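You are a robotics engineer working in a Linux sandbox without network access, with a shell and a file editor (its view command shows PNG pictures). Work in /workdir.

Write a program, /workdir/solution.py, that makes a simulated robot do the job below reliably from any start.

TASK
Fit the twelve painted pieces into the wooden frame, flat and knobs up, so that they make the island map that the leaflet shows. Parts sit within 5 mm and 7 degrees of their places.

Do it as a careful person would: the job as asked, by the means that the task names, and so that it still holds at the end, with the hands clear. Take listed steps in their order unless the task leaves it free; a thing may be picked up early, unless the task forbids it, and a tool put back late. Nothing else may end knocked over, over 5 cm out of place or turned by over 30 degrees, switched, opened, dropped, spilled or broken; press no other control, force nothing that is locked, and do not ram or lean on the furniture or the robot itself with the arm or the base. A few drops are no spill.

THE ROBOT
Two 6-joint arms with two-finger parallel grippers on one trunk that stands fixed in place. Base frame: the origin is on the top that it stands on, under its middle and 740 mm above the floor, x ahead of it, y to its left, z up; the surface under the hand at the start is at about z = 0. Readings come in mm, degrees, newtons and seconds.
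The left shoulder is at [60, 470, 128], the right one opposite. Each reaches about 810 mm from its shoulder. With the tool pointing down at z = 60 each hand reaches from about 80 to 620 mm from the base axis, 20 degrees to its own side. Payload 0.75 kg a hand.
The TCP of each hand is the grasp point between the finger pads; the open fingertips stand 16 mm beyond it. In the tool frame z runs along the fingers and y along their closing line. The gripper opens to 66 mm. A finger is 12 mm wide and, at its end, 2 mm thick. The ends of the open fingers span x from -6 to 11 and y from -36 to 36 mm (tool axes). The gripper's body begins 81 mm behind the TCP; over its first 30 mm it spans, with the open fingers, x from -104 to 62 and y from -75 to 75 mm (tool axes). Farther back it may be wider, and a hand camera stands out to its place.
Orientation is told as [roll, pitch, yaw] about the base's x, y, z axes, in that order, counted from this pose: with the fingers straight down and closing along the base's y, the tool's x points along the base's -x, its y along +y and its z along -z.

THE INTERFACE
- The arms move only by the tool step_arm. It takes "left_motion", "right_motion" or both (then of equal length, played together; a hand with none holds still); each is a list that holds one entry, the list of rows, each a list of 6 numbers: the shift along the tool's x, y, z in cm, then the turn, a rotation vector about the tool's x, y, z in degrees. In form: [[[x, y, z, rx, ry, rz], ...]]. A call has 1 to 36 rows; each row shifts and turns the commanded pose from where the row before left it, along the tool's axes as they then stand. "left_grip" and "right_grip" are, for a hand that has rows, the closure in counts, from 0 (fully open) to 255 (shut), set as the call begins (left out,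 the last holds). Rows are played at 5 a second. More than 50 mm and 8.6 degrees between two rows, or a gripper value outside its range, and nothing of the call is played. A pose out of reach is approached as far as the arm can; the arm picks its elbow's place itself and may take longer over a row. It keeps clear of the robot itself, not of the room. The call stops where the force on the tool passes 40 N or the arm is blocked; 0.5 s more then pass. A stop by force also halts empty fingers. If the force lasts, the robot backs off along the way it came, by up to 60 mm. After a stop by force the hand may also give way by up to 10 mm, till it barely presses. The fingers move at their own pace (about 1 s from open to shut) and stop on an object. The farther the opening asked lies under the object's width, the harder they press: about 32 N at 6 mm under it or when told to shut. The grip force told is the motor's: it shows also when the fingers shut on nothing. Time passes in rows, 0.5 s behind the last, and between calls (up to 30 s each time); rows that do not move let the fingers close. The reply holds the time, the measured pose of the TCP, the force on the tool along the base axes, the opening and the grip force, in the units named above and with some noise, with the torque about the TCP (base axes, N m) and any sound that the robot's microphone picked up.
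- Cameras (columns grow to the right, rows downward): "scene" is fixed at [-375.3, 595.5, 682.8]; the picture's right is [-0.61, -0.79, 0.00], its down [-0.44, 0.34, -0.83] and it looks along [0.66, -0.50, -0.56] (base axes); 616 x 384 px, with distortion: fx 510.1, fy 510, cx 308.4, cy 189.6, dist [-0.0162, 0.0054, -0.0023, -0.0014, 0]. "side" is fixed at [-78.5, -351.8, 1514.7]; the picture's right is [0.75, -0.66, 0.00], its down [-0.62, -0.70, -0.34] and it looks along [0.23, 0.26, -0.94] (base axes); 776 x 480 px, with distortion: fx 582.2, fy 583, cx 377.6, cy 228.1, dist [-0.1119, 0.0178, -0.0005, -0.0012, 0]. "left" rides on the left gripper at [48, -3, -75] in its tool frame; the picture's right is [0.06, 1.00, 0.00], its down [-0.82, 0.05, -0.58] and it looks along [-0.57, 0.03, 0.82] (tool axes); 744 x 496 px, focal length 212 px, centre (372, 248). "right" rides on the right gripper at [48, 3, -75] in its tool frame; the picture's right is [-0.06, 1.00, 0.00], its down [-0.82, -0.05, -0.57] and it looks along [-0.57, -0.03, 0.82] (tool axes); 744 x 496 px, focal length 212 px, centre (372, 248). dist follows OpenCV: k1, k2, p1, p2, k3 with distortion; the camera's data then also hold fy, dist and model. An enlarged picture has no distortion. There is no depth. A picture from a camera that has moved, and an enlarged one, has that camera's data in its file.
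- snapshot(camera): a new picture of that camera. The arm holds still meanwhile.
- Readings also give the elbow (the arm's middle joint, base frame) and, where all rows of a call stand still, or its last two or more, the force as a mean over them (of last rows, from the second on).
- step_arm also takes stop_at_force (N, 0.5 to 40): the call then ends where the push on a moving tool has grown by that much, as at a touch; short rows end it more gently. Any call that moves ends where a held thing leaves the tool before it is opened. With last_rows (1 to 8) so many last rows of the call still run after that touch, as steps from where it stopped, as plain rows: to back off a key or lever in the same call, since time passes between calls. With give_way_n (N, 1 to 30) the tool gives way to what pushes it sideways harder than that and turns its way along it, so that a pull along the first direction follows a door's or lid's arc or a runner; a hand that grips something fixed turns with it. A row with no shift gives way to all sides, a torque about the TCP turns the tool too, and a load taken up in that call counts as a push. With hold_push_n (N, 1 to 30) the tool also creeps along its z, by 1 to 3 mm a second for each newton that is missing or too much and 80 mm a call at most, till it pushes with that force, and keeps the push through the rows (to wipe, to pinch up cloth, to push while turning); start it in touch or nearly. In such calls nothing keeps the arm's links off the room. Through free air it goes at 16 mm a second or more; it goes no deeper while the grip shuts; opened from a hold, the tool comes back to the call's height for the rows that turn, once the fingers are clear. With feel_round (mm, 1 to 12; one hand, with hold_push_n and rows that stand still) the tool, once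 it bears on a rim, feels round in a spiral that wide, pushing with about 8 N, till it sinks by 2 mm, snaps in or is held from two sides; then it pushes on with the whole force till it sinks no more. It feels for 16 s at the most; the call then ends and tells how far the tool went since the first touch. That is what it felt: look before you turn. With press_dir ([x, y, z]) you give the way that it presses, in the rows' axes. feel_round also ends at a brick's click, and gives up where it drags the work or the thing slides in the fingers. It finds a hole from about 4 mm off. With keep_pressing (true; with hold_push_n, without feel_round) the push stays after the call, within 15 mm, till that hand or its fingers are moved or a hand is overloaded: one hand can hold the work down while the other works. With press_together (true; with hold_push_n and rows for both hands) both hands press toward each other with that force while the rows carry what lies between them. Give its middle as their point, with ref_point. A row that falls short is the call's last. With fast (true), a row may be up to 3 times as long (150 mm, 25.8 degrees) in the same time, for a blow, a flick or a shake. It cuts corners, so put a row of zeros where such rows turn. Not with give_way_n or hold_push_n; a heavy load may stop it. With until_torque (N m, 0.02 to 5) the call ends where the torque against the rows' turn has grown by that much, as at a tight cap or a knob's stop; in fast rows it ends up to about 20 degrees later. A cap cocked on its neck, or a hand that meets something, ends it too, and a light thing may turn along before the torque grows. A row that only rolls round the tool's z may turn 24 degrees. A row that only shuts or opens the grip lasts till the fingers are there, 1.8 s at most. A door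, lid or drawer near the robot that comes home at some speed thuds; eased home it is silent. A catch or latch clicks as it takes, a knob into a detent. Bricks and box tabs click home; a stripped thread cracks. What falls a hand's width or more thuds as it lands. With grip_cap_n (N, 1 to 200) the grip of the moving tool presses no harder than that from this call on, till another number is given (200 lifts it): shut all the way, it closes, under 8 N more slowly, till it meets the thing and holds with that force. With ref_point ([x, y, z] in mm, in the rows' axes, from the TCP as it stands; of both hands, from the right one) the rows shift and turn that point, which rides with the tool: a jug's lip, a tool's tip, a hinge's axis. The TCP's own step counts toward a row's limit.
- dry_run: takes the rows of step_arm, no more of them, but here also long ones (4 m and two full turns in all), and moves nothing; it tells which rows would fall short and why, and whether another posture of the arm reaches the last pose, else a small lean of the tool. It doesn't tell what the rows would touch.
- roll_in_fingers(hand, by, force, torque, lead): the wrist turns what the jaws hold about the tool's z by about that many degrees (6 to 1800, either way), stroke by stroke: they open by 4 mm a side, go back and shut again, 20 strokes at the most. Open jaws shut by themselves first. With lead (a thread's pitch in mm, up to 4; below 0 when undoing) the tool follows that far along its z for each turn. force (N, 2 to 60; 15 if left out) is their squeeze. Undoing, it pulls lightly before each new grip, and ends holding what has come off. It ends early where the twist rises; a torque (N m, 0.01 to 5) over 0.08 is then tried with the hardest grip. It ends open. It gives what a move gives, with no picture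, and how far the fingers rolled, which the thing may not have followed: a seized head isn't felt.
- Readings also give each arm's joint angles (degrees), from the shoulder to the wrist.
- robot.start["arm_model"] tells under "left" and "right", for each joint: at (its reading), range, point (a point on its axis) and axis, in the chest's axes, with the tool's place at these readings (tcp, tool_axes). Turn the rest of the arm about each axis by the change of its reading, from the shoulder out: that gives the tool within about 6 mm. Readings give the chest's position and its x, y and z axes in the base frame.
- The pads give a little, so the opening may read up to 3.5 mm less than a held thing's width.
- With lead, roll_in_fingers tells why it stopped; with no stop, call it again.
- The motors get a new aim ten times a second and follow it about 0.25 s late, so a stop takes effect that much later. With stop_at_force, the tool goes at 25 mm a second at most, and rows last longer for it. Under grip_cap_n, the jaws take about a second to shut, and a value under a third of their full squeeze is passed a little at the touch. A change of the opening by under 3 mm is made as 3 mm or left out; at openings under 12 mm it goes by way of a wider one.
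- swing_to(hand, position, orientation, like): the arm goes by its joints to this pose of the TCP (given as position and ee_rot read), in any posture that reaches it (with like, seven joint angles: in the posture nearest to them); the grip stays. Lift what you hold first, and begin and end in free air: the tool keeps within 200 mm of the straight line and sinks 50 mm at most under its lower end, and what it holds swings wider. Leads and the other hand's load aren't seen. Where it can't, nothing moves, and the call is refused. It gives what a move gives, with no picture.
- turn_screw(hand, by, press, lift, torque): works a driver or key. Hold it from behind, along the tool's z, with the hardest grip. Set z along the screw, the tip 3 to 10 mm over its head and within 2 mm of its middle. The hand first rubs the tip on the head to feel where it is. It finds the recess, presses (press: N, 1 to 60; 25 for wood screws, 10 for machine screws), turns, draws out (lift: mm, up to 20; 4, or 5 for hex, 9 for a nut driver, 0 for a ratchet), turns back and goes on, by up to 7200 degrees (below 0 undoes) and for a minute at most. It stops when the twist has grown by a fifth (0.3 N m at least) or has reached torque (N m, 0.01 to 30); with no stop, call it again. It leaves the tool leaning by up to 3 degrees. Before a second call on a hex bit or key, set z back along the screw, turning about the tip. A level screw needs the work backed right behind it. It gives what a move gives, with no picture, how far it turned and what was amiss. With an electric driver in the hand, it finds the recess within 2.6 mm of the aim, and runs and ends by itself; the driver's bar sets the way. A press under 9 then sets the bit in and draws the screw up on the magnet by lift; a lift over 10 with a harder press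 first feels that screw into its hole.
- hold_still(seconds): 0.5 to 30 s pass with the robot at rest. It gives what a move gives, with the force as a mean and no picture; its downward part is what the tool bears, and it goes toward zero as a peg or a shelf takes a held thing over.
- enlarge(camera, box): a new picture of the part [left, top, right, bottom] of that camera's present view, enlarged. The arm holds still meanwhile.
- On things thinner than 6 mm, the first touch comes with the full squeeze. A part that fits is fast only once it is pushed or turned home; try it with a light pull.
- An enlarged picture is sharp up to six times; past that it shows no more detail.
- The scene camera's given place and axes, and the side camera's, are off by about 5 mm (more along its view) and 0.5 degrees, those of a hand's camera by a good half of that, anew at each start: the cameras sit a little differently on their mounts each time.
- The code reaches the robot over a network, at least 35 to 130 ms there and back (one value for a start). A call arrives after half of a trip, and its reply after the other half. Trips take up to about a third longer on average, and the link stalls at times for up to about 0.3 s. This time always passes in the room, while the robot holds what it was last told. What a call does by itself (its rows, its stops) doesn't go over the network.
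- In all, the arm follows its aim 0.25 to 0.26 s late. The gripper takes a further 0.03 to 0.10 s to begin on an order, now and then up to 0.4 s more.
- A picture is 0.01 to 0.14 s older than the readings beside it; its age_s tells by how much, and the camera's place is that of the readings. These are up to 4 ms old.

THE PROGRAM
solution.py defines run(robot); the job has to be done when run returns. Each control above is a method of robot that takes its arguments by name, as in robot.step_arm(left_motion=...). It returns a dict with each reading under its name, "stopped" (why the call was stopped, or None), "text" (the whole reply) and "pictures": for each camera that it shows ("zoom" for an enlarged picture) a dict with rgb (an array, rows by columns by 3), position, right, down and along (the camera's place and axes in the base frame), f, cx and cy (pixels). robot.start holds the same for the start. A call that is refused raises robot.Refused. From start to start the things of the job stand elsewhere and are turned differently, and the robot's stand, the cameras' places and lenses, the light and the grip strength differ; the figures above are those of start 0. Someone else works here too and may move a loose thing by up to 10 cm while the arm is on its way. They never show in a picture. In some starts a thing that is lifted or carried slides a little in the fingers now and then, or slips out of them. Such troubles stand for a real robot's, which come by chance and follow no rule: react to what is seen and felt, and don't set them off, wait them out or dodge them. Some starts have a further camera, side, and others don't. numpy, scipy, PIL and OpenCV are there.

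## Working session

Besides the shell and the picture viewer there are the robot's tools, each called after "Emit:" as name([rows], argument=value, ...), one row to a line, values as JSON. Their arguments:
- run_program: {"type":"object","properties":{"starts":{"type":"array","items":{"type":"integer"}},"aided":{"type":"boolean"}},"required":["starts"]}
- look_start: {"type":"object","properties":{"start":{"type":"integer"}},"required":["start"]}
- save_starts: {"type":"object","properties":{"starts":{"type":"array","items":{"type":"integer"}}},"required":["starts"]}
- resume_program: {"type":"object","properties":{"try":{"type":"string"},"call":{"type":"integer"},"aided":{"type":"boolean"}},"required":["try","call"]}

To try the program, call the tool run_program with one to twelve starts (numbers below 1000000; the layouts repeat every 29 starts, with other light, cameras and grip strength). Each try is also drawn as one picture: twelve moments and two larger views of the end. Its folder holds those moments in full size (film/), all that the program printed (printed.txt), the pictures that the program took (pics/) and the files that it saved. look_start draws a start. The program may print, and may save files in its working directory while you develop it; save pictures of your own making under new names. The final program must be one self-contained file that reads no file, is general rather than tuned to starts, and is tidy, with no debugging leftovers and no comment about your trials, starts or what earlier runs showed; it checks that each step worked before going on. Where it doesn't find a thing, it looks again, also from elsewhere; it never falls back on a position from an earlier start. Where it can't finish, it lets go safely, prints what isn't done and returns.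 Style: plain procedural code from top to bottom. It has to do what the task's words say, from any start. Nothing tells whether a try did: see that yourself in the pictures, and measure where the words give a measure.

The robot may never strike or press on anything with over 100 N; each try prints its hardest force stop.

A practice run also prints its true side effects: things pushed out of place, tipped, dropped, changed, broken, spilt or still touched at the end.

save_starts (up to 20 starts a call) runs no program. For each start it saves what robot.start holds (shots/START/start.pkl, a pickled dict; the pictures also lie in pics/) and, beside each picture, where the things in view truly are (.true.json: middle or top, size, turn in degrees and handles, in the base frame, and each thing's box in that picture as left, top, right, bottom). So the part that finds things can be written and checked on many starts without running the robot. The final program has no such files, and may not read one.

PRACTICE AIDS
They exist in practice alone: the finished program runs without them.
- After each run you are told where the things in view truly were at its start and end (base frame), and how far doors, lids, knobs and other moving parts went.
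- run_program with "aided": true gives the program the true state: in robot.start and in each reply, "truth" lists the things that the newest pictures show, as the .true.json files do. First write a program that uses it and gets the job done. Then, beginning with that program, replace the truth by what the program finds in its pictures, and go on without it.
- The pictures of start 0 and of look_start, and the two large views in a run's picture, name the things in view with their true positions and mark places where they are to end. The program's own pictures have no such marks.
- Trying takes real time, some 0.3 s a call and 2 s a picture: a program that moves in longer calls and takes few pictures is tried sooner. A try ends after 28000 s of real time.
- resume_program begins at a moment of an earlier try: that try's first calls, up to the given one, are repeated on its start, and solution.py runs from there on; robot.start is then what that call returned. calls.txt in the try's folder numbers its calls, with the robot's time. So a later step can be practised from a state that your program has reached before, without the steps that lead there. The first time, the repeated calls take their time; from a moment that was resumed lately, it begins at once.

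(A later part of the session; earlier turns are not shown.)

```bash
cd /workdir && cat solution.py | head -420
```

```text
"""Fit the twelve pieces of the island map into their wooden frame.

The hand cameras find the frame, the leaflet and the pieces. Each piece is taken by its knob,
measured in the fingers, lowered into its gap and slid against its neighbours, row by row as
the leaflet shows.

Lengths are in mm, angles in degrees, and poses are 4 x 4 matrices. The frame's axes run along
the map (x to its right, y to its top) from the middle of its underside. A piece has the same
axes, from the point of its underside below the knob.
"""
from itertools import islice, product
from types import SimpleNamespace

import cv2
import numpy as np
from numpy.linalg import inv, norm
from scipy.ndimage import gaussian_filter1d
from scipy.optimize import least_squares
from scipy.spatial.transform import Rotation

# The leaflet's map, one letter to CELL mm, and each letter's colour as log(R/G) and log(B/G)
# against the table top.
CELL = 3.0
MAP = """
~~~~~~~~~~~~~~~~~~~~~~~~~~~~~~~~~~~~~~~~~~~~~~~~~~~~~~~~~~~~~~~~~~~~~~~~
~~~~~~~~~~~~~~~~~~~~~~~~~~~~~~~~~~~~~~~~~~~~~~~~~~~~~~~~~~~~~~~~~~~~~~~~
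~~~~~~*~~~~~~~~~~~~~~~~~~~~~--~~~~~~~~~~~~~~~~~~~~~~~~~~~~~~~~~~~~~~~~~~
~~~~~**~~~~~~~~~~~~~~~~~~~-------~~~~~~~~~~~~~~~~~~~~~~~~~~~~~~~pp~~~~~~
~~~~~***~~~~~~~~~~~~~~-------------~~~~~~~~~~~~~~~~~~~~~~~~~~~~pppppp~~~
~~~~****~~~~~~~~~----------......----~~~~~~~~~~~~~~~~~~~~~~~~~~pppppp~~~
~~~~****~~~~~~~~--------...........----~~~~~~~~~~~~~~~~~~~~~~~~pppppp~~~
~~~~rr**~~~~~~~-----.................------~~~~~~~~~~~~~~~~~~~~pppppp~~~
~~rrrrrr~~~~~~---..........,,,,,,,.....----~~~~~~~~~~~~~~~~~~~~ppp~~~~~~
~~~rrrr~~~~~~~---..........,,,,,,,,,....---~~~~~~~~~~~~~~~~~~~~~~~~~~~~~
~~~~~~~~~~~~~---....,,,,..,,,,,,,,,,,*...--~~~~~~~~~~~~~~~~~~~~~~~~~~~~~
~~~~~~~~~~~~~---...,,,,,,,,,,,*,,,,,***...-----------~~~~~~~~~~~~~~~~~~~
~~~~~~~~~~~~---...,,,,,,,,,,,**,,,,AAAAA,..**....-------~~~~~~~~~~~~~~~~
~~~~~~~~~~~~--...,,,,,,,,,,,,AAA,,,AAAAA,,.**........------~~~~~~~~~~~~~
~~~~~~~~~~~---...,,,,,,,,,,,AAAAA,AAAAAAA,AAAA,,,........--~~~~~~~~~~~~~
~~~~~~~~~~~--...,,,,,,,,,,,AAAAAAAAAAAAAAAAAAAA,,*,,,.....--~~~~~~~~~~~~
~~~~~~~~~~~--..,,,,,,,,,,,,AAAAAAAA*AAA,,AAAAAA,,**,,,,,...-~~~~~~~~~~~~
~~~~~~~~~~~--..,,,,,^,,,^,AAAAAAAAAAAA,,AAAAAAAAAAAA,,,,....---~~~~~~~~~
~~~~~~~~~~---...,,,,^,,,^^,,,,,,,,AAAAA,AAAAAAAAAAAA,,,,,....----~~~~~~~
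~~~~~~~~~---....,,,^^,,^^^,,,,,,,,AAAAA,,,,,,,,AAAAAA,,,,,......--~~~~~~
~~~~~~~~---....,,,,,^,,^^^,,,,,,AAAAAAAA,,,,,,,AAAAAA,,,,,,,.....--~~~~~
~~~~~~~---....,,^,,,^^,^^^,,,,,,AAAAAAAA,,,,,,,AAAAAAA,,,,,,,....--~~~~~
~~~~~~---...,,,,^,,,^^,^^,,,,,,,,,,,,,,,,,,,,,,A,,,,,,,,,,,,,,...---~~~~
~~~~~~--...,,,,,,,,,,,,^^,,,,,,,,,,,,,,,,,,,,,,,,,,,,,,,,,,,,,...---~~~~
~~~~~~--...,,,,,,^,,,,,,,,,,,,,,,,,,,,,,,,,,,,=,,,,,,,,,,,,,,,...---~~~~
~~~~~~--...,,,,^^^^,,^,,,,,,,oooo,,,,,,,,,,=====,,,,,,rr,,,,,,...---~~~~
~~~~~~~~...,,,^^^^^,,^^,,,,,,oooooo,,,,,,,=======,,,,rrrr,,,,,...---~~~~
~~~~~~~-...,,,^^^,,,,^^^,,,,oooooooooo,,,===========,rrrr,,,,,...---~~~~
~~~~~~~--...,,,^^^,,,,^^^,,ooooooooooo,,=============**rr,,,,,,..---~~~~
~~~~~~~--...,,,^^^,,,,^^^^,ooooooooooo,,=============****,,,,,,,----~~~~
~~~~~~~---...,,,^^^^,,,,,,,,oooooooooo,,=============****,,,,,,..--~~~~~
~~~~~~~~---...,,^^^^,,,,,,,,,oooooooo,,==============****,,,,,...--~~~~~
~~~~~~~~~--...,,^^^,,,,,,,,,,ooooo,,,,,===============**=,,,,,...--~~~~~
~~~~~~~~~---..,,,^^,,,,,,,,,,,,,,o,,,,,==================,,,,,...---~~~~
~~~~~~~~~~--...,,,,,,,,,,,,,,,,,,o,,,,,,=================,,,,,,...--~~~~
~~~~~~~~~~--...,,,,,,,^,,,,,,,,,,o,,,,,,================,,,,,,....--~~~~
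~~~~~~~~~~--....,,,,,,^^,,,,,,,,oo,,,,,,,===============,,,,,,....--~~~~
~~~~~~~~~~---....,,,,,^^^,,,,,,oo,,,,,,,,,============,,,,,,.....---~~~~
~~~~~~~~~~~----...,,,,,^^,,,,,,o,,,,,,,,,,,======,,,,,,,,,......---~~~~~
~~~~~~~~~~~~----...,,,,,,,,,,,o,,,,,,,,,,,,,====,,,,,,,.......---~~~~~~~
~~~~~~~~~~~~~~---...,,,,,,,,,,o,,,,,,,,,,,,,,==,,..........---~~~~~~~~~~
~~~~~~~~~~~~~~~--....,,,,,,,,,oo,,,,,,,,,,,,,...........----~~~~~~~~~~~~
~~~~~~~~~~~~~~~---.....,,,,,,,,o,,,,,,,.......--..-----~~--~~~~~~~~~~~~~
~~~~~~~~~~~~~~~~----....,,,,,,,,o,,,,........-------~~~~~~~~~~~~~~~~~~~~
~~~~~~~~~~~~~~~~~----....,,,,,,,oo......----------~~~~~~~~~~~~~~~==~~~~~
~~~~~~~~~~~~~~~~~~----....,,,,,,o.....-----~~~~~~~~~~~~~~~~~~~~~~==~~~~~
~~~~~~~~~~~~~~~~~~~~---.......,oo..-----~~~~~~~~~~~~~~~~~~~~~~~~===~~~~~
~~~~r~~r~~r~~~~~~~~~~---.....---------~~~~~~~~~~~~~~~~~~~~~~~~~=======~~
~~~rrrrrrrr~~~~~~~~~~~---------~---~~~~~~~~~~~~~~~~~~~~~~~~~~~~~~==~~~~~
~~rrrrrrrr~~~~~~~~~~~~~--------~~~~~~~~~~~~~~~~~~~~~~~~~~~~~~~~~~==~~~~~
~~rr~rr~rr~~~~~~~~~~~~~~----~~~~~~~~~~~~~~~~~~~~~~~~~~~~~~~~~~~~~~~~~~~~
~~~~~~~~~~~~~~~~~~~~~~~~~~~~~~~~~~~~~~~~~~~~~~~~~~~~~~~~~~~~~~~~~~~~~~~~
~~~~~~~~~~~~~~~~~~~~~~~~~~~~~~~~~~~~~~~~~~~~~~~~~~~~~~~~~~~~~~~~~~~~~~~~
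~~~~~~~~~~~~~~~~~~~~~~~~~~~~~~~~~~~~~~~~~~~~~~~~~~~~~~~~~~~~~~~~~~~~~~~~
""".split()
PAINT = {
    "~": (-0.56, 0.34), "-": (-0.35, 0.22), "o": (-0.57, 0.54),    # sea, shallows, lake
    ".": (0.04, -0.24), ",": (-0.20, -0.65), "=": (0.13, -0.62),   # sand, grass, field
    "^": (-0.53, -0.24), "A": (0.11, 0.04), "*": (-0.05, 0.13),    # forest, rock, white
    "r": (0.86, -0.28), "p": (0.36, 0.59),                         # red, purple
}
# The paints that stand out from wood and table, each with the mix of R, G and B that shows it.
EDGE_CONTRASTS = {"~-o": (-1, 1, 0), ",^=": (-1, 2, -1), ".": (0, 2, -1), "A": (-2, -1, 2)}
# The map is cut midway between these points, one to a piece: far row first, left to right.
SEEDS = np.array([
    (-84.16, 58.04), (-32.93, 46.94), (21.02, 62.95), (79.98, 51.95),
    (-88.15, 1.97), (-28.92, -5.98), (36.00, 12.99), (88.06, -8.95),
    (-74.14, -55.05), (-17.94, -62.09), (30.97, -40.10), (82.03, -63.09),
])
# The pieces go in row by row. Each is slid a little off its exact place, towards the rim and
# those before it, which leaves the play in the frame to the ones that follow.
ORDER = (0, 1, 2, 3, 4, 5, 6, 7, 8, 9, 11, 10)
PACKING = np.array([
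    (-0.9, 0.9), (-1.2, 0.9), (-1.6, 0.9), (0.9, 0.9),
    (-0.9, 1.4), (0.1, 1.9), (-0.8, 2.2), (0.9, 1.8),
    (-0.9, -0.9), (0.3, -0.9), (-0.6, -0.9), (0.9, -0.9),
])
MAP_HALF = np.array([108.0, 81.0])
WOOD_INSET, PAINT_INSET = 0.42, 0.75      # of a piece's body and of its paint from the cut
THICKNESS = 8.0
FRAME_HALF = np.array([124.5, 97.5])
RIM_WIDTH, RIM_TOP, FLOOR = 16.0, 23.0, 16.0
WALL_BEHIND_FRAME = 390.0
LEAFLET_HALF_WIDTH, LEAFLET_HEIGHT, LEAFLET_LEAN = 210.0, 265.0, 30.0
LEAFLET_MAPS = ((133.5, 69.0, 0.49, 0.49), (-5.0, 77.0, 0.49, 0.42))   # middle and scale

SHOULDER = np.array([60.0, 470.0, 128.0])
FEET = (((0, 0), 60), ((60, 470), 110), ((60, -470), 110))   # pole and arms: middle and radius
UPPER_ARM, FOREARM, HAND = 305.9, 300.0, 200.0
REACH = 596.0
# Joints: azimuth, upper arm's rise, elbow's bend, forearm's roll, wrist's pitch, tool's spin.
JOINT_RANGE = np.array([(-165, 11, 0, -100, 12, -168), (165, 175, 160, 100, 122, 168)])
# How far a joint's command has to lead it against the arm's weight and against its friction:
# a fixed part, and a part for each mm that the tool is out from the shoulder.
SAG = np.array([(0, -0.1, -0.55, 0, 0, 0), (0, 0.0023, 0, 0, 0, 0)])
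FRICTION = np.array([(0.2, 0.05, 0.35, 0.15, 0.15, 0.2), (0, 0.0014, 0, 0, 0, 0)])
FINGERTIP = np.array([8.0, 33.7, 16.0])   # the open finger's corner that its camera sees
HAND_BOXES = (
    ((-22, 22), (-75, 75), (-111, -81)),    # rail
    ((-18, 18), (-50, 50), (-81, -60)),     # roots of the fingers
    ((22, 64), (-14, 14), (-95, -68)),      # camera
    ((-104, -22), (-28, 28), (-111, -81)),  # bracket
    ((-130, -50), (-28, 28), (-155, -105)),
    ((-40, 35), (-35, 35), (-200, -111)),   # wrist
)
WIDE, AJAR, SHUT = 0, 125, 255            # grip counts
MARGIN = 10.0                             # kept between the arm and anything tall
CARRY_HEIGHT = 60.0                       # of a carried piece's underside
HOVER, ENTRY, DIP = 13.0, 7.5, 3.5        # of a piece over the floor: above, at and in its gap
RELAY_COST = 6.0                          # of a change of hands, against awkward postures
MOST_STEPS, MOST_TROUBLES, MOST_VAIN_SURVEYS = 70, 20, 4


class Trouble(Exception):
    """A step did not work out as it should."""


# ---------------------------------------------------------------- poses

def pose(turn, place):
    result = np.eye(4)
    result[:3, :3], result[:3, 3] = turn, place
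    return result


def shift(x=0.0, y=0.0, z=0.0):
    return pose(np.eye(3), (x, y, z))


def turned(axes, angles):
    return pose(Rotation.from_euler(axes, angles, degrees=True).as_matrix(), 0)


def planar(x, y, yaw, z=0.0):
    return shift(x, y, z) @ turned("Z", yaw)


def twist(change):
    """The pose that a shift and a rotation vector make."""
    return pose(Rotation.from_rotvec(change[3:], degrees=True).as_matrix(), change[:3])


def untwist(frame):
    return np.r_[frame[:3, 3], Rotation.from_matrix(frame[:3, :3]).as_rotvec(degrees=True)]


def apply(frame, points):
    return np.asarray(points) @ frame[:3, :3].T + frame[:3, 3]


def heading(frame):
    return np.degrees(np.arctan2(frame[1, 0] - frame[0, 1], frame[0, 0] + frame[1, 1]))


def tilt(frame):
    return np.degrees(np.arccos(min(1.0, frame[2, 2])))


def levelled(frame, z):
    return planar(frame[0, 3], frame[1, 3], heading(frame), z)


def downward(yaw, pitch=0.0):
    """The tool pointing down; a positive pitch swings the fingers away from the camera's side."""
    return turned("ZY", (yaw, 180 - pitch))


def raised(points, z):
    return np.concatenate([points, np.full(points.shape[:-1] + (1,), z)], axis=-1)


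def by_cost(options):
    return sorted((each for each in options if each[0] < np.inf), key=lambda each: each[0])


# ---------------------------------------------------------------- shapes of the puzzle

def rectangle(half):
    return np.array([(-1, -1), (1, -1), (1, 1), (-1, 1)]) * half


def cut_normal(index, other):
    across = SEEDS[other] - SEEDS[index]
    return across / norm(across)


def cell_outline(index, inset):
    """The corners of one piece on the map, counter-clockwise."""
    corners = rectangle(MAP_HALF - inset)
    for other in set(range(len(SEEDS))) - {index}:
        beyond = (corners - (SEEDS[index] + SEEDS[other]) / 2) @ cut_normal(index, other) + inset
        kept = []
        for a, b, at_a, at_b in zip(corners, np.roll(corners, -1, 0), beyond, np.roll(beyond, -1)):
            if at_a <= 0:
                kept.append(a)
            if at_a * at_b < 0:
                kept.append(a + (b - a) * at_a / (at_a - at_b))
        corners = np.array(kept)
    return corners


def side_normals(corners):
    sides = np.roll(corners, -1, axis=-2) - corners
    return sides[..., ::-1] * (1, -1) / norm(sides, axis=-1, keepdims=True)


def outside_by(corners, points):
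    """How far points lie outside a convex outline; negative inside it."""
    return ((points[..., None, :] - corners) * side_normals(corners)).sum(-1).max(-1)


def separation(first, second):
    """The gap between two convex outlines, negative if they overlap; either may be a stack."""
    def beyond(corners, points):
        offsets = points[..., :, None, :] - corners[..., None, :, :]
        return (offsets * side_normals(corners)[..., None, :, :]).sum(-1).min(-2).max(-1)
    return np.maximum(beyond(first, second), beyond(second, first))


def laid_out(corners, places):
    """An outline as seen from above at a pose, or at each of a stack of poses."""
    return corners @ np.swapaxes(places[..., :2, :2], -1, -2) + places[..., None, :2, 3]


def outline_points(corners, end_gap):
    """Points 1 mm apart along an outline, short of its corners, and their outward normals."""
    points, normals = [], []
    for a, b, normal in zip(corners, np.roll(corners, -1, 0), side_normals(corners)):
        for along in np.arange(end_gap, norm(b - a) - end_gap):
            points.append(a + (b - a) * along / norm(b - a))
            normals.append(normal)
    return np.array(points), np.array(normals)


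def letters_at(points):
    cells = ((points * (1, -1) + MAP_HALF) // CELL).astype(int)
    cells = np.clip(cells, 0, (len(MAP[0]) - 1, len(MAP) - 1))
    return np.array([list(row) for row in MAP])[cells[..., 1], cells[..., 0]]


def paint_at(points):
    letters = letters_at(points)
    colours = np.zeros(letters.shape + (3,))
    for letter, colour in PAINT.items():
        colours[letters == letter, :2] = colour
    return colours


def grid(xs, ys):
    return np.stack(np.meshgrid(xs, ys), axis=-1)


def centred_grid(half_x, half_y):
    return grid(*(CELL * np.arange(-(half // CELL), half // CELL + 1) for half in (half_x, half_y)))


def make_pattern(colours, weights):
    """A kernel whose correlation with colour_layers is 1 less the relative squared error."""
    weights = weights[..., None]
    kernel = np.concatenate([2 * weights * colours, -weights], axis=-1)
    return (kernel / (weights * colours ** 2).sum()).astype(np.float32)


def piece_pattern(knob, outline, yaw):
    points = centred_grid(48, 48) @ turned("Z", yaw)[:2, :2]
    outside = outside_by(outline, points)
    weights = np.select([norm(points, axis=-1) < 9, outside < 0, outside < 6], [0.0, 1.0, 0.5])
    return make_pattern(paint_at(points + knob) * (outside < 0)[..., None], weights)


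def frame_pattern(yaw):
    points = centred_grid(165, 165) @ turned("Z", yaw)[:2, :2]
    outside = outside_by(rectangle(FRAME_HALF), points)
    on_rim = (outside < 0) & (outside > -RIM_WIDTH)
    weights = np.select([outside < -RIM_WIDTH, outside < 0, outside < 20], [0.0, 1.0, 0.6])
    return make_pattern(on_rim[..., None] * np.array([0.25, -0.1, -0.2]), weights)


def leaflet_pattern():
    """The leaflet's lowest 135 mm, where it shows the finished map twice."""
    points = centred_grid(LEAFLET_HALF_WIDTH, 66) + (0, 69)
    colours, weights = np.zeros(points.shape[:2] + (3,)), np.zeros(points.shape[:2])
    for x, y, *scale in LEAFLET_MAPS:
        on_map = (points - (x, y)) / scale
        outside = outside_by(rectangle(MAP_HALF), on_map)
        colours[outside < RIM_WIDTH], weights[outside < RIM_WIDTH] = (0.4, 0.0, -0.2), 1
        colours[outside < 0] = 0.8 * paint_at(on_map[outside < 0]) + (0, 0.08, 0)
    return make_pattern(colours, weights)


def make_marks(points, z, normals, contrasts, skyline=False):
    """Marks are points on a body's level edges, one to a row. The columns hold the point, the
    edge's normal, the mix of colours that falls along the normal, and whether the edge counts
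    only while the wall below it is out of sight."""
    contrasts = np.broadcast_to(contrasts, (len(points), 3))
    contrasts = contrasts / norm(contrasts, axis=1, keepdims=True)
    return np.c_[raised(points, z), raised(normals, 0), contrasts, np.full(len(points), skyline)]


def moved_marks(place, marks):
    return np.c_[apply(place, marks[:, :3]), marks[:, 3:6] @ place[:3, :3].T, marks[:, 6:]]


def rim_marks():
    outer, outward = outline_points(rectangle(FRAME_HALF), 4)
    inner, into_rim = outline_points(rectangle(FRAME_HALF - RIM_WIDTH), 6)
    return np.r_[make_marks(outer, RIM_TOP, outward, (0.8, -1, 0), skyline=True),
                 make_marks(inner, RIM_TOP, -into_rim, (0.55, -1, 0), skyline=True)]


def make_piece(index):
    cut = cell_outline(index, WOOD_INSET)
    moments = cv2.moments(cut.astype(np.float32))
    knob = np.array([moments["m10"], moments["m01"]]) / moments["m00"]
    points, normals = outline_points(cell_outline(index, PAINT_INSET), 2.5)
    letters = letters_at(np.array([points - 1.5 * normals, points + 1.5 * normals]))
    hues = [np.isin(letters, list(kinds)).all(axis=0) for kinds in EDGE_CONTRASTS]
    contrasts = np.array(list(EDGE_CONTRASTS.values()))[np.argmax(hues, axis=0)]
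    return SimpleNamespace(
        index=index, name=f"piece {index % 4 + 1} of row {index // 4 + 1}",
        knob=knob, outline=cut - knob, packing=PACKING[index],
        patterns={yaw: piece_pattern(knob, cut - knob, yaw) for yaw in range(0, 360, 8)},
        edge_marks=make_marks(points - knob, THICKNESS, normals, contrasts)[np.any(hues, axis=0)],
        paint_marks=None,   # edges within the painting, taken from the first close look
        pose=None,          # where it was last seen lying loose
        seat=None,          # its pose in the frame, once it is fitted
        last_near=None,     # where to look for it first when it is lost
        failed_grasps=[],
    )


def all_marks(piece):
    if piece.paint_marks is None:
        return piece.edge_marks
    return np.r_[piece.edge_marks, piece.paint_marks]


# ---------------------------------------------------------------- the arm's geometry

def forward(arm, joints):
    azimuth, rise, bend, roll, pitch, spin = joints
    return (shift(*arm.shoulder) @ turned("ZY", (azimuth, -rise)) @ shift(UPPER_ARM)
            @ turned("Y", bend) @ shift(FOREARM) @ turned("XYX", (roll, pitch, spin))
            @ shift(HAND) @ turned("Y", 90))


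def inverse(arm, tool):
    x, y, z = apply(tool, (0, 0, -HAND)) - arm.shoulder
    cosine = (x * x + y * y + z * z - UPPER_ARM ** 2 - FOREARM ** 2) / (2 * UPPER_ARM * FOREARM)
    bend = np.arccos(np.clip(cosine, -1, 1))
    rise = np.arctan2(z, np.hypot(x, y)) + np.arctan2(
        FOREARM * np.sin(bend), UPPER_ARM + FOREARM * np.cos(bend))
    azimuth, rise, bend = np.degrees([np.arctan2(y, x), rise, bend])
    wrist = turned("ZY", (azimuth, bend - rise)).T @ tool @ turned("Y", -90)
    return np.r_[azimuth, rise, bend, Rotation.from_matrix(wrist[:3, :3]).as_euler("XYX", True)]


def tool_pose(arm, joints=None):
    """Where the tool truly is when the joints read so; by default, now."""
    joints = arm.joints if joints is None else joints
    return shift(*arm.base_error) @ forward(arm, joints + arm.joint_error)


def joints_for(arm, tool):
    return inverse(arm, shift(*-arm.base_error) @ tool) - arm.joint_error


def read_tool(reply, side):
    turn = turned("xyz", reply[side + "_ee_rot"]) @ downward(0)
    return shift(*reply[side + "_position"]) @ turn


def camera_pose(shot):
    axes = np.column_stack([shot["right"], shot["down"], shot["along"]])
    return pose(Rotation.from_matrix(axes).as_matrix(), shot["position"])


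def make_arm(start, side, sign):
    tool, shot = read_tool(start, side), start["pictures"][side]
    arm = SimpleNamespace(
        side=side, sign=sign, shoulder=SHOULDER * (1, sign, 1),
        command=tool, halted=True,               # while halted, the command is only roughly known
        extra_lead=np.zeros(6),                  # what its small moves have shown it needs
        joint_error=np.zeros(6), base_error=np.zeros(3),
        mount=inv(tool) @ camera_pose(shot),     # the camera's pose in the tool's axes
        tint=np.ones(3),                         # the table's colour in this camera
        sightings=[], fingertips=None,           # what its calibration rests on
        piece=None, hold=None,                   # what it holds, and its pose in the tool's axes
    )
    arm.given_mount = arm.mount
    take_reading(arm, start)
    return arm


def box_points(box):
    spans = (np.linspace(low, high, int((high - low) // 30) + 2) for low, high in box)
```

Emit:
run_program(starts=[2048,2049,2050,2052,2053,2054,2055,2056,2057,2058,2059,2060])

```text
start 2048: the program ran to its end; ended at 923 s after 985 calls; force stops 0; side effects: none; picture: runs/041_start2048/film.png
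truly, at the start (base frame, mm): map piece middle [470.0, -324.0, 14.0], turned 176.0 degrees; map piece middle [309.0, 208.0, 14.0], turned -44.0 degrees; map piece middle [570.0, -405.0, 14.0], turned 45.0 degrees; map piece middle [435.0, 186.0, 14.0], turned -109.0 degrees; map piece middle [324.0, -390.0, 14.0], turned 82.0 degrees; map piece middle [278.0, 314.0, 14.0], turned -164.0 degrees; map piece middle [127.0, 196.0, 14.0], turned 82.0 degrees; map piece middle [147.0, -267.0, 14.0], turned -25.0 degrees; map piece middle [394.0, -219.0, 14.0], turned -84.0 degrees; map piece middle [282.0, 413.0, 14.0], turned 25.0 degrees; map piece middle [537.0, 284.0, 14.0], turned 6.0 degrees; map piece middle [125.0, -57.0, 14.0], turned -24.0 degrees; puzzle frame middle [357.0, -10.0, 12.0], turned -90.0 degrees; map puzzle leaflet middle [594.0, -18.0, 133.0], turned -92.0 degrees
truly, at the end (base frame, mm): map piece middle [413.0, 71.0, 30.0], turned -90.0 degrees; map piece middle [408.0, 23.0, 30.0], turned -90.0 degrees; map piece middle [414.0, -28.0, 30.0], turned -90.0 degrees; map piece middle [408.0, -88.0, 30.0], turned -90.0 degrees; map piece middle [357.0, 73.0, 30.0], turned -90.0 degrees; map piece middle [351.0, 18.0, 30.0], turned -90.0 degrees; map piece middle [373.0, -43.0, 30.0], turned -90.0 degrees; map piece middle [350.0, -92.0, 30.0], turned -90.0 degrees; map piece middle [306.0, 67.0, 30.0], turned -90.0 degrees; map piece middle [301.0, 6.0, 30.0], turned -90.0 degrees; map piece middle [310.0, -40.0, 30.0], turned -90.0 degrees; map piece middle [299.0, -87.0, 30.0], turned -90.0 degrees; model tree middle [337.0, 788.0, 22.0], turned -90.0 degrees; model tree middle [277.0, 788.0, 22.0], turned -90.0 degrees; model tree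 middle [397.0, 788.0, 22.0], turned -90.0 degrees; model tree middle [457.0, 788.0, 22.0], turned -90.0 degrees
All twelve pieces lie in place.

start 2049: the program ran to its end; ended at 729 s after 798 calls; force stops 0; side effects: none; picture: runs/041_start2049/film.png
truly, at the start (base frame, mm): map piece middle [156.0, -197.0, 14.0], turned -120.0 degrees; map piece middle [296.0, 255.0, 14.0], turned 168.0 degrees; map piece middle [316.0, -542.0, 14.0], turned 86.0 degrees; map piece middle [298.0, 128.0, 14.0], turned 17.0 degrees; map piece middle [425.0, -495.0, 14.0], turned 39.0 degrees; map piece middle [271.0, 342.0, 14.0], turned -178.0 degrees; map piece middle [119.0, 75.0, 14.0], turned -83.0 degrees; map piece middle [216.0, -439.0, 14.0], turned -44.0 degrees; map piece middle [318.0, -408.0, 14.0], turned -150.0 degrees; map piece middle [382.0, 354.0, 14.0], turned -86.0 degrees; map piece middle [477.0, 190.0, 14.0], turned -132.0 degrees; map piece middle [149.0, -101.0, 14.0], turned -72.0 degrees; puzzle frame middle [307.0, -60.0, 12.0], turned -90.0 degrees; map puzzle leaflet middle [536.0, -88.0, 133.0], turned -91.0 degrees
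truly, at the end (base frame, mm): map piece middle [363.0, 21.0, 30.0], turned -90.0 degrees; map piece middle [358.0, -27.0, 30.0], turned -90.0 degrees; map piece middle [364.0, -78.0, 30.0], turned -90.0 degrees; map piece middle [359.0, -137.0, 30.0], turned -90.0 degrees; map piece middle [307.0, 23.0, 30.0], turned -90.0 degrees; map piece middle [301.0, -33.0, 30.0], turned -90.0 degrees; map piece middle [323.0, -92.0, 30.0], turned -90.0 degrees; map piece middle [302.0, -141.0, 30.0], turned -90.0 degrees; map piece middle [257.0, 16.0, 30.0], turned -90.0 degrees; map piece middle [251.0, -44.0, 30.0], turned -90.0 degrees; map piece middle [261.0, -91.0, 30.0], turned -90.0 degrees; map piece middle [249.0, -137.0, 30.0], turned -90.0 degrees; model tree middle [287.0, 738.0, 22.0], turned -90.0 degrees; model tree middle [347.0, 738.0, 22.0], turned -90.0 degrees; model tree middle [407.0, 738.0, 22.0], turned -90.0 degrees; castle tower middle [317.0, 800.0, 21.0], turned -90.0 degrees
All twelve pieces lie in place.

start 2050: the program ran to its end; ended at 877 s after 974 calls; force stops 0; side effects: none; picture: runs/041_start2050/film.png
truly, at the start (base frame, mm): map piece middle [489.0, -536.0, 14.0], turned -24.0 degrees; map piece middle [220.0, 463.0, 14.0], turned 30.0 degrees; map piece middle [222.0, -327.0, 14.0], turned -113.0 degrees; map piece middle [407.0, 222.0, 14.0], turned 30.0 degrees; map piece middle [282.0, -220.0, 14.0], turned 45.0 degrees; map piece middle [146.0, 250.0, 14.0], turned 86.0 degrees; map piece middle [578.0, 318.0, 14.0], turned 155.0 degrees; map piece middle [431.0, -375.0, 14.0], turned 15.0 degrees; map piece middle [392.0, -211.0, 14.0], turned 148.0 degrees; map piece middle [250.0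, 213.0, 14.0], turned 131.0 degrees; map piece middle [375.0, 428.0, 14.0], turned -75.0 degrees; map piece middle [522.0, -281.0, 14.0], turned -26.0 degrees; puzzle frame middle [357.0, -10.0, 12.0], turned -90.0 degrees; map puzzle leaflet middle [583.0, 41.0, 133.0], turned -93.0 degrees
truly, at the end (base frame, mm): map piece middle [413.0, 71.0, 30.0], turned -90.0 degrees; map piece middle [408.0, 23.0, 30.0], turned -90.0 degrees; map piece middle [414.0, -29.0, 30.0], turned -90.0 degrees; map piece middle [408.0, -88.0, 30.0], turned -90.0 degrees; map piece middle [358.0, 73.0, 30.0], turned -90.0 degrees; map piece middle [351.0, 18.0, 30.0], turned -90.0 degrees; map piece middle [373.0, -42.0, 30.0], turned -90.0 degrees; map piece middle [352.0, -90.0, 30.0], turned -90.0 degrees; map piece middle [306.0, 66.0, 30.0], turned -90.0 degrees; map piece middle [301.0, 4.0, 30.0], turned -90.0 degrees; map piece middle [310.0, -41.0, 30.0], turned -90.0 degrees; map piece middle [299.0, -87.0, 30.0], turned -90.0 degrees; model tree middle [337.0, 788.0, 22.0], turned -90.0 degrees; model tree middle [277.0, 788.0, 22.0], turned -90.0 degrees; model tree middle [397.0, 788.0, 22.0], turned -90.0 degrees; model tree middle [457.0, 788.0, 22.0], turned -90.0 degrees
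All twelve pieces lie in place.

start 2052: the program ran to its end; ended at 801 s after 905 calls; force stops 0; side effects: none; picture: runs/041_start2052/film.png
truly, at the start (base frame, mm): map piece middle [381.0, -205.0, 14.0], turned -141.0 degrees; map piece middle [256.0, 233.0, 14.0], turned 177.0 degrees; map piece middle [266.0, -244.0, 14.0], turned 95.0 degrees; map piece middle [410.0, 210.0, 14.0], turned 35.0 degrees; map piece middle [582.0, -300.0, 14.0], turned 4.0 degrees; map piece middle [159.0, 309.0, 14.0], turned -113.0 degrees; map piece middle [103.0, 39.0, 14.0], turned 56.0 degrees; map piece middle [185.0, -384.0, 14.0], turned -25.0 degrees; map piece middle [160.0, -148.0, 14.0], turned -151.0 degrees; map piece middle [526.0, 340.0, 14.0], turned -23.0 degrees; map piece middle [406.0, 325.0, 14.0], turned -106.0 degrees; map piece middle [325.0, -457.0, 14.0], turned 112.0 degrees; puzzle frame middle [357.0, -10.0, 12.0], turned -90.0 degrees; map puzzle leaflet middle [612.0, -5.0, 133.0], turned -92.0 degrees
truly, at the end (base frame, mm): map piece middle [413.0, 71.0, 30.0], turned -90.0 degrees; map piece middle [408.0, 22.0, 30.0], turned -90.0 degrees; map piece middle [414.0, -29.0, 30.0], turned -90.0 degrees; map piece middle [408.0, -88.0, 30.0], turned -90.0 degrees; map piece middle [358.0, 73.0, 30.0], turned -90.0 degrees; map piece middle [351.0, 17.0, 30.0], turned -90.0 degrees; map piece middle [373.0, -43.0, 30.0], turned -90.0 degrees; map piece middle [351.0, -92.0, 30.0], turned -90.0 degrees; map piece middle [305.0, 66.0, 30.0], turned -90.0 degrees; map piece middle [301.0, 5.0, 30.0], turned -90.0 degrees; map piece middle [310.0, -40.0, 30.0], turned -90.0 degrees; map piece middle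 [299.0, -85.0, 30.0], turned -90.0 degrees; model tree middle [337.0, 788.0, 22.0], turned -90.0 degrees; model tree middle [277.0, 788.0, 22.0], turned -90.0 degrees; model tree middle [397.0, 788.0, 22.0], turned -90.0 degrees; model tree middle [457.0, 788.0, 22.0], turned -90.0 degrees
All twelve pieces lie in place.

start 2053: the program ran to its end; ended at 907 s after 950 calls; force stops 0; side effects: none; picture: runs/041_start2053/film.png
truly, at the start (base frame, mm): map piece middle [330.0, -199.0, 14.0], turned -13.0 degrees; map piece middle [359.0, 185.0, 14.0], turned -99.0 degrees; map piece middle [315.0, -353.0, 14.0], turned -131.0 degrees; map piece middle [463.0, 173.0, 14.0], turned 159.0 degrees; map piece middle [602.0, -421.0, 14.0], turned -53.0 degrees; map piece middle [464.0, 307.0, 14.0], turned -49.0 degrees; map piece middle [286.0, 326.0, 14.0], turned 27.0 degrees; map piece middle [415.0, -488.0, 14.0], turned 121.0 degrees; map piece middle [468.0, -352.0, 14.0], turned 106.0 degrees; map piece middle [466.0, 439.0, 14.0], turned -144.0 degrees; map piece middle [119.0, 17.0, 14.0], turned -156.0 degrees; map piece middle [183.0, -160.0, 14.0], turned 84.0 degrees; puzzle frame middle [357.0, -10.0, 12.0], turned -90.0 degrees; map puzzle leaflet middle [619.0, -34.0, 133.0], turned -91.0 degrees
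truly, at the end (base frame, mm): map piece middle [412.0, 71.0, 30.0], turned -90.0 degrees; map piece middle [408.0, 22.0, 30.0], turned -90.0 degrees; map piece middle [414.0, -29.0, 30.0], turned -90.0 degrees; map piece middle [408.0, -89.0, 30.0], turned -90.0 degrees; map piece middle [356.0, 72.0, 30.0], turned -90.0 degrees; map piece middle [351.0, 18.0, 30.0], turned -90.0 degrees; map piece middle [373.0, -42.0, 30.0], turned -90.0 degrees; map piece middle [352.0, -92.0, 30.0], turned -90.0 degrees; map piece middle [305.0, 66.0, 30.0], turned -90.0 degrees; map piece middle [301.0, 6.0, 30.0], turned -90.0 degrees; map piece middle [311.0, -39.0, 30.0], turned -90.0 degrees; map piece middle [299.0, -87.0, 30.0], turned -90.0 degrees; model tree middle [337.0, 788.0, 22.0], turned -90.0 degrees; model tree middle [277.0, 788.0, 22.0], turned -90.0 degrees; model tree middle [397.0, 788.0, 22.0], turned -90.0 degrees; model tree middle [457.0, 788.0, 22.0], turned -90.0 degrees
All twelve pieces lie in place.

start 2054: the program ran to its end; ended at 854 s after 928 calls; force stops 0; side effects: none; picture: runs/041_start2054/film.png
truly, at the start (base frame, mm): map piece middle [402.0, -208.0, 14.0], turned -124.0 degrees; map piece middle [282.0, 333.0, 14.0], turned 111.0 degrees; map piece middle [189.0, -467.0, 14.0], turned 76.0 degrees; map piece middle [392.0, 203.0, 14.0], turned -16.0 degrees; map piece middle [515.0, -297.0, 14.0], turned -32.0 degrees; map piece middle [266.0, 477.0, 14.0], turned 170.0 degrees; map piece middle [213.0, 188.0, 14.0], turned 82.0 degrees; map piece middle [487.0, -415.0, 14.0], turned -48.0 degrees; map piece middle [149.0, -135.0, 14.0], turned -89.0 degrees; map piece middle [561.0,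 332.0, 14.0], turned -121.0 degrees; map piece middle [411.0, 313.0, 14.0], turned -111.0 degrees; map piece middle [236.0, -240.0, 14.0], turned 173.0 degrees; puzzle frame middle [357.0, -10.0, 12.0], turned -90.0 degrees; map puzzle leaflet middle [604.0, 25.0, 133.0], turned -90.0 degrees
truly, at the end (base frame, mm): map piece middle [413.0, 71.0, 30.0], turned -90.0 degrees; map piece middle [408.0, 23.0, 30.0], turned -90.0 degrees; map piece middle [414.0, -29.0, 30.0], turned -90.0 degrees; map piece middle [408.0, -88.0, 30.0], turned -90.0 degrees; map piece middle [358.0, 73.0, 30.0], turned -90.0 degrees; map piece middle [351.0, 17.0, 30.0], turned -90.0 degrees; map piece middle [373.0, -42.0, 30.0], turned -90.0 degrees; map piece middle [351.0, -92.0, 30.0], turned -90.0 degrees; map piece middle [305.0, 66.0, 30.0], turned -90.0 degrees; map piece middle [301.0, 5.0, 30.0], turned -90.0 degrees; map piece middle [311.0, -41.0, 30.0], turned -90.0 degrees; map piece middle [299.0, -87.0, 30.0], turned -90.0 degrees; model tree middle [337.0, 788.0, 22.0], turned -90.0 degrees; model tree middle [277.0, 788.0, 22.0], turned -90.0 degrees; model tree middle [397.0, 788.0, 22.0], turned -90.0 degrees; model tree middle [457.0, 788.0, 22.0], turned -90.0 degrees
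All twelve pieces lie in place.

start 2055: the program ran to its end; ended at 927 s after 976 calls; force stops 0; side effects: none; picture: runs/041_start2055/film.png
truly, at the start (base frame, mm): map piece middle [200.0, -306.0, 14.0], turned 12.0 degrees; map piece middle [119.0, 312.0, 14.0], turned 47.0 degrees; map piece middle [300.0, -528.0, 14.0], turned 17.0 degrees; map piece middle [399.0, 145.0, 14.0], turned 10.0 degrees; map piece middle [291.0, -375.0, 14.0], turned 41.0 degrees; map piece middle [258.0, 392.0, 14.0], turned 31.0 degrees; map piece middle [332.0, 255.0, 14.0], turned -57.0 degrees; map piece middle [431.0, -469.0, 14.0], turned -55.0 degrees; map piece middle [457.0, -351.0, 14.0], turned -88.0 degrees; map piece middle [442.0, 392.0, 14.0], turned -6.0 degrees; map piece middle [482.0, 239.0, 14.0], turned 85.0 degrees; map piece middle [360.0, -280.0, 14.0], turned -69.0 degrees; puzzle frame middle [307.0, -60.0, 12.0], turned -90.0 degrees; map puzzle leaflet middle [566.0, -76.0, 133.0], turned -89.0 degrees
truly, at the end (base frame, mm): map piece middle [364.0, 24.0, 30.0], turned -90.0 degrees; map piece middle [359.0, -25.0, 30.0], turned -90.0 degrees; map piece middle [365.0, -76.0, 30.0], turned -90.0 degrees; map piece middle [360.0, -137.0, 30.0], turned -90.0 degrees; map piece middle [309.0, 25.0, 30.0], turned -90.0 degrees; map piece middle [302.0, -31.0, 30.0], turned -90.0 degrees; map piece middle [324.0, -91.0, 30.0], turned -90.0 degrees; map piece middle [304.0, -140.0, 30.0], turned -90.0 degrees; map piece middle [257.0, 18.0, 30.0], turned -89.0 degrees; map piece middle [252.0, -43.0, 30.0], turned -90.0 degrees; map piece middle [262.0, -89.0, 30.0], turned -90.0 degrees; map piece middle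 [253.0, -135.0, 30.0], turned -90.0 degrees; model tree middle [287.0, 738.0, 22.0], turned -90.0 degrees; model tree middle [347.0, 738.0, 22.0], turned -90.0 degrees; model tree middle [227.0, 738.0, 22.0], turned -90.0 degrees; model tree middle [407.0, 738.0, 22.0], turned -90.0 degrees
All twelve pieces lie in place.

start 2056: the program ran to its end; ended at 776 s after 877 calls; force stops 0; side effects: none; picture: runs/041_start2056/film.png
truly, at the start (base frame, mm): map piece middle [238.0, -477.0, 14.0], turned -176.0 degrees; map piece middle [100.0, 343.0, 14.0], turned -60.0 degrees; map piece middle [21.0, -274.0, 14.0], turned -72.0 degrees; map piece middle [193.0, 157.0, 14.0], turned -4.0 degrees; map piece middle [378.0, -368.0, 14.0], turned -54.0 degrees; map piece middle [245.0, 342.0, 14.0], turned 158.0 degrees; map piece middle [231.0, 240.0, 14.0], turned 1.0 degrees; map piece middle [388.0, -504.0, 14.0], turned -6.0 degrees; map piece middle [165.0, -335.0, 14.0], turned -67.0 degrees; map piece middle [406.0, 378.0, 14.0], turned -6.0 degrees; map piece middle [64.0, 230.0, 14.0], turned -156.0 degrees; map piece middle [260.0, -289.0, 14.0], turned 155.0 degrees; map puzzle leaflet middle [430.0, 24.0, 133.0], turned -88.0 degrees; puzzle frame middle [207.0, -60.0, 12.0], turned -90.0 degrees
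truly, at the end (base frame, mm): map piece middle [263.0, 22.0, 30.0], turned -90.0 degrees; map piece middle [258.0, -27.0, 30.0], turned -90.0 degrees; map piece middle [264.0, -78.0, 30.0], turned -90.0 degrees; map piece middle [259.0, -137.0, 30.0], turned -90.0 degrees; map piece middle [208.0, 23.0, 30.0], turned -90.0 degrees; map piece middle [202.0, -32.0, 30.0], turned -90.0 degrees; map piece middle [224.0, -92.0, 30.0], turned -90.0 degrees; map piece middle [202.0, -141.0, 30.0], turned -90.0 degrees; map piece middle [155.0, 16.0, 30.0], turned -90.0 degrees; map piece middle [151.0, -44.0, 30.0], turned -90.0 degrees; map piece middle [161.0, -90.0, 30.0], turned -90.0 degrees; map piece middle [150.0, -136.0, 30.0], turned -90.0 degrees; model tree middle [307.0, 738.0, 22.0], turned -90.0 degrees; model tree middle [247.0, 738.0, 22.0], turned -90.0 degrees; model tree middle [187.0, 738.0, 22.0], turned -90.0 degrees; model tree middle [127.0, 738.0, 22.0], turned -90.0 degrees
All twelve pieces lie in place.

start 2057: the program ran to its end; ended at 984 s after 1053 calls; force stops 0; side effects: none; picture: runs/041_start2057/film.png
truly, at the start (base frame, mm): map piece middle [269.0, -415.0, 14.0], turned 155.0 degrees; map piece middle [233.0, 326.0, 14.0], turned -95.0 degrees; map piece middle [363.0, -312.0, 14.0], turned -125.0 degrees; map piece middle [575.0, 353.0, 14.0], turned 42.0 degrees; map piece middle [566.0, -364.0, 14.0], turned -38.0 degrees; map piece middle [127.0, 326.0, 14.0], turned -169.0 degrees; map piece middle [195.0, 147.0, 14.0], turned 10.0 degrees; map piece middle [511.0, -472.0, 14.0], turned -140.0 degrees; map piece middle [115.0, -7.0, 14.0], turned 2.0 degrees; map piece middle [468.0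, 409.0, 14.0], turned 104.0 degrees; map piece middle [361.0, 169.0, 14.0], turned 37.0 degrees; map piece middle [220.0, -332.0, 14.0], turned 85.0 degrees; puzzle frame middle [307.0, -60.0, 12.0], turned -90.0 degrees; map puzzle leaflet middle [576.0, -60.0, 133.0], turned -90.0 degrees
truly, at the end (base frame, mm): map piece middle [363.0, 22.0, 30.0], turned -90.0 degrees; map piece middle [358.0, -27.0, 30.0], turned -90.0 degrees; map piece middle [364.0, -78.0, 30.0], turned -90.0 degrees; map piece middle [358.0, -138.0, 30.0], turned -90.0 degrees; map piece middle [308.0, 23.0, 30.0], turned -90.0 degrees; map piece middle [301.0, -33.0, 30.0], turned -90.0 degrees; map piece middle [323.0, -93.0, 30.0], turned -90.0 degrees; map piece middle [302.0, -141.0, 30.0], turned -90.0 degrees; map piece middle [255.0, 17.0, 30.0], turned -90.0 degrees; map piece middle [251.0, -44.0, 30.0], turned -90.0 degrees; map piece middle [261.0, -89.0, 30.0], turned -90.0 degrees; map piece middle [249.0, -137.0, 30.0], turned -90.0 degrees; model tree middle [287.0, 738.0, 22.0], turned -90.0 degrees; model tree middle [347.0, 738.0, 22.0], turned -90.0 degrees; model tree middle [227.0, 738.0, 22.0], turned -90.0 degrees; model tree middle [407.0, 738.0, 22.0], turned -90.0 degrees
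Trouble: the right arm fell short (stopped in row 6 (right hand): the held thing left the tool; the commanded pose is now the measured one)
All twelve pieces lie in place.

start 2058: the program ran to its end; ended at 888 s after 926 calls; force stops 0; side effects: none; picture: runs/041_start2058/film.png
truly, at the start (base frame, mm): map piece middle [288.0, -215.0, 14.0], turned 63.0 degrees; map piece middle [234.0, 360.0, 14.0], turned 69.0 degrees; map piece middle [36.0, -327.0, 14.0], turned -87.0 degrees; map piece middle [295.0, 226.0, 14.0], turned -5.0 degrees; map piece middle [509.0, -296.0, 14.0], turned 23.0 degrees; map piece middle [400.0, 417.0, 14.0], turned -57.0 degrees; map piece middle [160.0, 191.0, 14.0], turned -126.0 degrees; map piece middle [252.0, -474.0, 14.0], turned 6.0 degrees; map piece middle [286.0, -375.0, 14.0], turned -59.0 degrees; map piece middle [333.0, 530.0, 14.0], turned -180.0 degrees; map piece middle [439.0, 309.0, 14.0], turned 50.0 degrees; map piece middle [403.0, -387.0, 14.0], turned 44.0 degrees; model tree middle [357.0, 788.0, 22.0], turned -90.0 degrees; model tree middle [297.0, 788.0, 22.0], turned -90.0 degrees; model tree middle [237.0, 788.0, 22.0], turned -90.0 degrees
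truly, at the end (base frame, mm): map piece middle [313.0, 71.0, 30.0], turned -90.0 degrees; map piece middle [308.0, 22.0, 30.0], turned -90.0 degrees; map piece middle [314.0, -29.0, 30.0], turned -90.0 degrees; map piece middle [308.0, -87.0, 30.0], turned -90.0 degrees; map piece middle [258.0, 72.0, 30.0], turned -90.0 degrees; map piece middle [250.0, 16.0, 30.0], turned -90.0 degrees; map piece middle [273.0, -43.0, 30.0], turned -90.0 degrees; map piece middle [251.0, -92.0, 30.0], turned -90.0 degrees; map piece middle [205.0, 66.0, 30.0], turned -90.0 degrees; map piece middle [201.0, 4.0, 30.0], turned -90.0 degrees; map piece middle [211.0, -40.0, 30.0], turned -90.0 degrees; map piece middle [199.0, -87.0, 30.0], turned -90.0 degrees
All twelve pieces lie in place.

start 2059: the program ran to its end; ended at 898 s after 981 calls; force stops 0; side effects: none; picture: runs/041_start2059/film.png
truly, at the start (base frame, mm): map piece middle [378.0, -249.0, 14.0], turned 56.0 degrees; map piece middle [213.0, 127.0, 14.0], turned -134.0 degrees; map piece middle [212.0, -441.0, 14.0], turned -15.0 degrees; map piece middle [389.0, 131.0, 14.0], turned 35.0 degrees; map piece middle [374.0, -400.0, 14.0], turned -146.0 degrees; map piece middle [200.0, 339.0, 14.0], turned 96.0 degrees; map piece middle [505.0, 339.0, 14.0], turned 92.0 degrees; map piece middle [391.0, -522.0, 14.0], turned -152.0 degrees; map piece middle [126.0, -212.0, 14.0], turned 90.0 degrees; map piece middle [153.0, 248.0, 14.0], turned -76.0 degrees; map piece middle [398.0, 288.0, 14.0], turned -24.0 degrees; map piece middle [170.0, -320.0, 14.0], turned -142.0 degrees; puzzle frame middle [307.0, -60.0, 12.0], turned -90.0 degrees; map puzzle leaflet middle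 [564.0, -55.0, 133.0], turned -94.0 degrees
truly, at the end (base frame, mm): map piece middle [363.0, 21.0, 30.0], turned -90.0 degrees; map piece middle [358.0, -27.0, 30.0], turned -90.0 degrees; map piece middle [364.0, -78.0, 30.0], turned -90.0 degrees; map piece middle [359.0, -138.0, 30.0], turned -90.0 degrees; map piece middle [308.0, 23.0, 30.0], turned -90.0 degrees; map piece middle [301.0, -32.0, 30.0], turned -90.0 degrees; map piece middle [323.0, -92.0, 30.0], turned -90.0 degrees; map piece middle [302.0, -141.0, 30.0], turned -90.0 degrees; map piece middle [257.0, 16.0, 30.0], turned -90.0 degrees; map piece middle [251.0, -44.0, 30.0], turned -90.0 degrees; map piece middle [260.0, -89.0, 30.0], turned -90.0 degrees; map piece middle [249.0, -137.0, 30.0], turned -90.0 degrees; model tree middle [287.0, 738.0, 22.0], turned -90.0 degrees; model tree middle [227.0, 738.0, 22.0], turned -90.0 degrees; model lighthouse middle [377.0, 800.0, 29.0], turned -90.0 degrees; model ship middle [241.0, 800.0, 23.0], turned 0.0 degrees
Trouble: piece 1 of row 1 is not held by its knob
All twelve pieces lie in place.

start 2060: the program ran to its end; ended at 951 s after 1013 calls; force stops 0; side effects: none; picture: runs/041_start2060/film.png
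truly, at the start (base frame, mm): map piece middle [474.0, -321.0, 14.0], turned -34.0 degrees; map piece middle [472.0, 253.0, 14.0], turned 128.0 degrees; map piece middle [198.0, -264.0, 14.0], turned -73.0 degrees; map piece middle [373.0, 151.0, 14.0], turned 24.0 degrees; map piece middle [247.0, -430.0, 14.0], turned 18.0 degrees; map piece middle [239.0, 267.0, 14.0], turned -66.0 degrees; map piece middle [149.0, 31.0, 14.0], turned 7.0 degrees; map piece middle [469.0, -573.0, 14.0], turned 64.0 degrees; map piece middle [366.0, -328.0, 14.0], turned 12.0 degrees; map piece middle [388.0, 371.0, 14.0], turned 56.0 degrees; map piece middle [601.0, 365.0, 14.0], turned -175.0 degrees; map piece middle [439.0, -419.0, 14.0], turned 164.0 degrees; puzzle frame middle [357.0, -60.0, 12.0], turned -90.0 degrees; map puzzle leaflet middle [602.0, -55.0, 133.0], turned -93.0 degrees
truly, at the end (base frame, mm): map piece middle [413.0, 22.0, 30.0], turned -90.0 degrees; map piece middle [408.0, -27.0, 30.0], turned -90.0 degrees; map piece middle [414.0, -78.0, 30.0], turned -90.0 degrees; map piece middle [409.0, -138.0, 30.0], turned -90.0 degrees; map piece middle [358.0, 23.0, 30.0], turned -90.0 degrees; map piece middle [351.0, -32.0, 30.0], turned -90.0 degrees; map piece middle [373.0, -91.0, 30.0], turned -90.0 degrees; map piece middle [352.0, -141.0, 30.0], turned -90.0 degrees; map piece middle [306.0, 17.0, 30.0], turned -90.0 degrees; map piece middle [301.0, -44.0, 30.0], turned -90.0 degrees; map piece middle [311.0, -90.0, 30.0], turned -90.0 degrees; map piece middle [300.0, -136.0, 30.0], turned -90.0 degrees; model tree middle [337.0, 738.0, 22.0], turned -90.0 degrees; model tree middle [277.0, 738.0, 22.0], turned -90.0 degrees; model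 tree middle [397.0, 738.0, 22.0], turned -90.0 degrees; model tree middle [457.0, 738.0, 22.0], turned -90.0 degrees
Trouble: the frame is not where it was
All twelve pieces lie in place.
```

```bash
cd /workdir && ls dev && ls runs/041_start2057 && for s in 2057 2059 2060; do echo == $s; cat runs/041_start$s/printed.txt; done; grep -n "left the tool" runs/041_start2057/calls.txt | head; head -5 runs/041_start2057/calls.txt | cut -c1-250; cat /tmp/multi.py; cat dev/empties.py
```

```text
a_head.py
an2.py
an4.py
an5.py
an6.py
b_arm.py
ba1.py
ba2.py
ba3.py
brief.py
build.py
c_see.py
cand_v3.py
clean.py
clean_v2.py
cmap.py
col.py
crowd.py
d_find.py
drop.py
e_job.py
ed.py
empties.py
exp1.py
exp2.py
final_v1.py
final_v2.py
fpics.py
fr1.py
framemove.py
geo.py
ghost.py
joints.py
leaf.py
leanset.py
learnv.py
learnv2.py
lf2.py
lib0.py
loose.py
looseset.py
looset.py
looset2.py
loosev.py
mont.py
mosaic.npy
mosaic.py
obs1.pkl
obs2.pkl
obs3.pkl
ov.py
ovl.py
paint.txt
paint2.txt
pics.py
plans.py
probe.py
pseudo.py
pseudo2.py
reach.py
replay.py
rimq.py
rimset.py
rimt.py
rimt2.py
rimt3.py
rimv.py
rockt.py
rooms.py
seeds.npy
seeds2.npy
sheet.py
show.py
slides.py
stats.py
tail.py
tips.py
trays.py
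trayset.py
trayt.py
trayt2.py
trayt3.py
trayv.py
truth.py
v2src
vis0.py
voro.py
zs.py
calls.txt
film
film.png
pics
printed.txt
solution.py
== 2057
Trouble: the right arm fell short (stopped in row 6 (right hand): the held thing left the tool; the commanded pose is now the measured one)
All twelve pieces lie in place.
== 2059
Trouble: piece 1 of row 1 is not held by its knob
All twelve pieces lie in place.
== 2060
Trouble: the frame is not where it was
All twelve pieces lie in place.
1 1.6 s swing_to
2 2.5 s swing_to
3 2.6 s dry_run
4 4.8 s step_arm
5 4.9 s dry_run
import sys,glob,os,cv2,numpy as np
sys.path.insert(0,'/workdir/dev')
from show import *
ims=[]
for arg in sys.argv[1:]:
    s,ns=arg.split(':');d=glob.glob(f'/workdir/runs/0[34][0679]_start{s}')[0]
    calls=[l.split() for l in open(d+'/calls.txt') if l[0].isdigit()]
    shots=[int(c[0]) for c in calls if c[3] in('snapshot','enlarge')]
    files=sorted((f for f in glob.glob(d+'/pics/*.png') if not os.path.basename(f).startswith('000_')),key=lambda f:int(os.path.basename(f).split('_')[0]))
    m=dict(zip(shots,files))
    for n in map(int,ns.split(',')):
        im=cv2.resize(cv2.imread(m[n])[...,::-1],(372,248),interpolation=cv2.INTER_AREA).copy();cv2.putText(im,f'{s} {n}',(5,20),0,.6,(255,255,255),2);ims.append(im)
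save('a.png',tile(ims,4))
import sys,glob,os,cv2,numpy as np
d=sys.argv[1];calls=[l.split() for l in open(d+'/calls.txt') if l[0].isdigit()]
shots=[c for c in calls if c[3] in('snapshot','enlarge')]
files=sorted((f for f in glob.glob(d+'/pics/*.png') if not os.path.basename(f).startswith('000_')),key=lambda f:int(os.path.basename(f).split('_')[0]))
out=[]
for c,f in zip(shots,files):
    if c[3]=='snapshot':
        im=cv2.imread(f).max(2)
        row=im[330:400].mean(0)
        out.append((int(c[0]),float(c[1]),os.path.basename(f).split('_')[1][0],int((row[300:450]>80).sum())))
print(' '.join(f'{a}@{b:.0f}{s}:{w}' for a,b,s,w in out))
```

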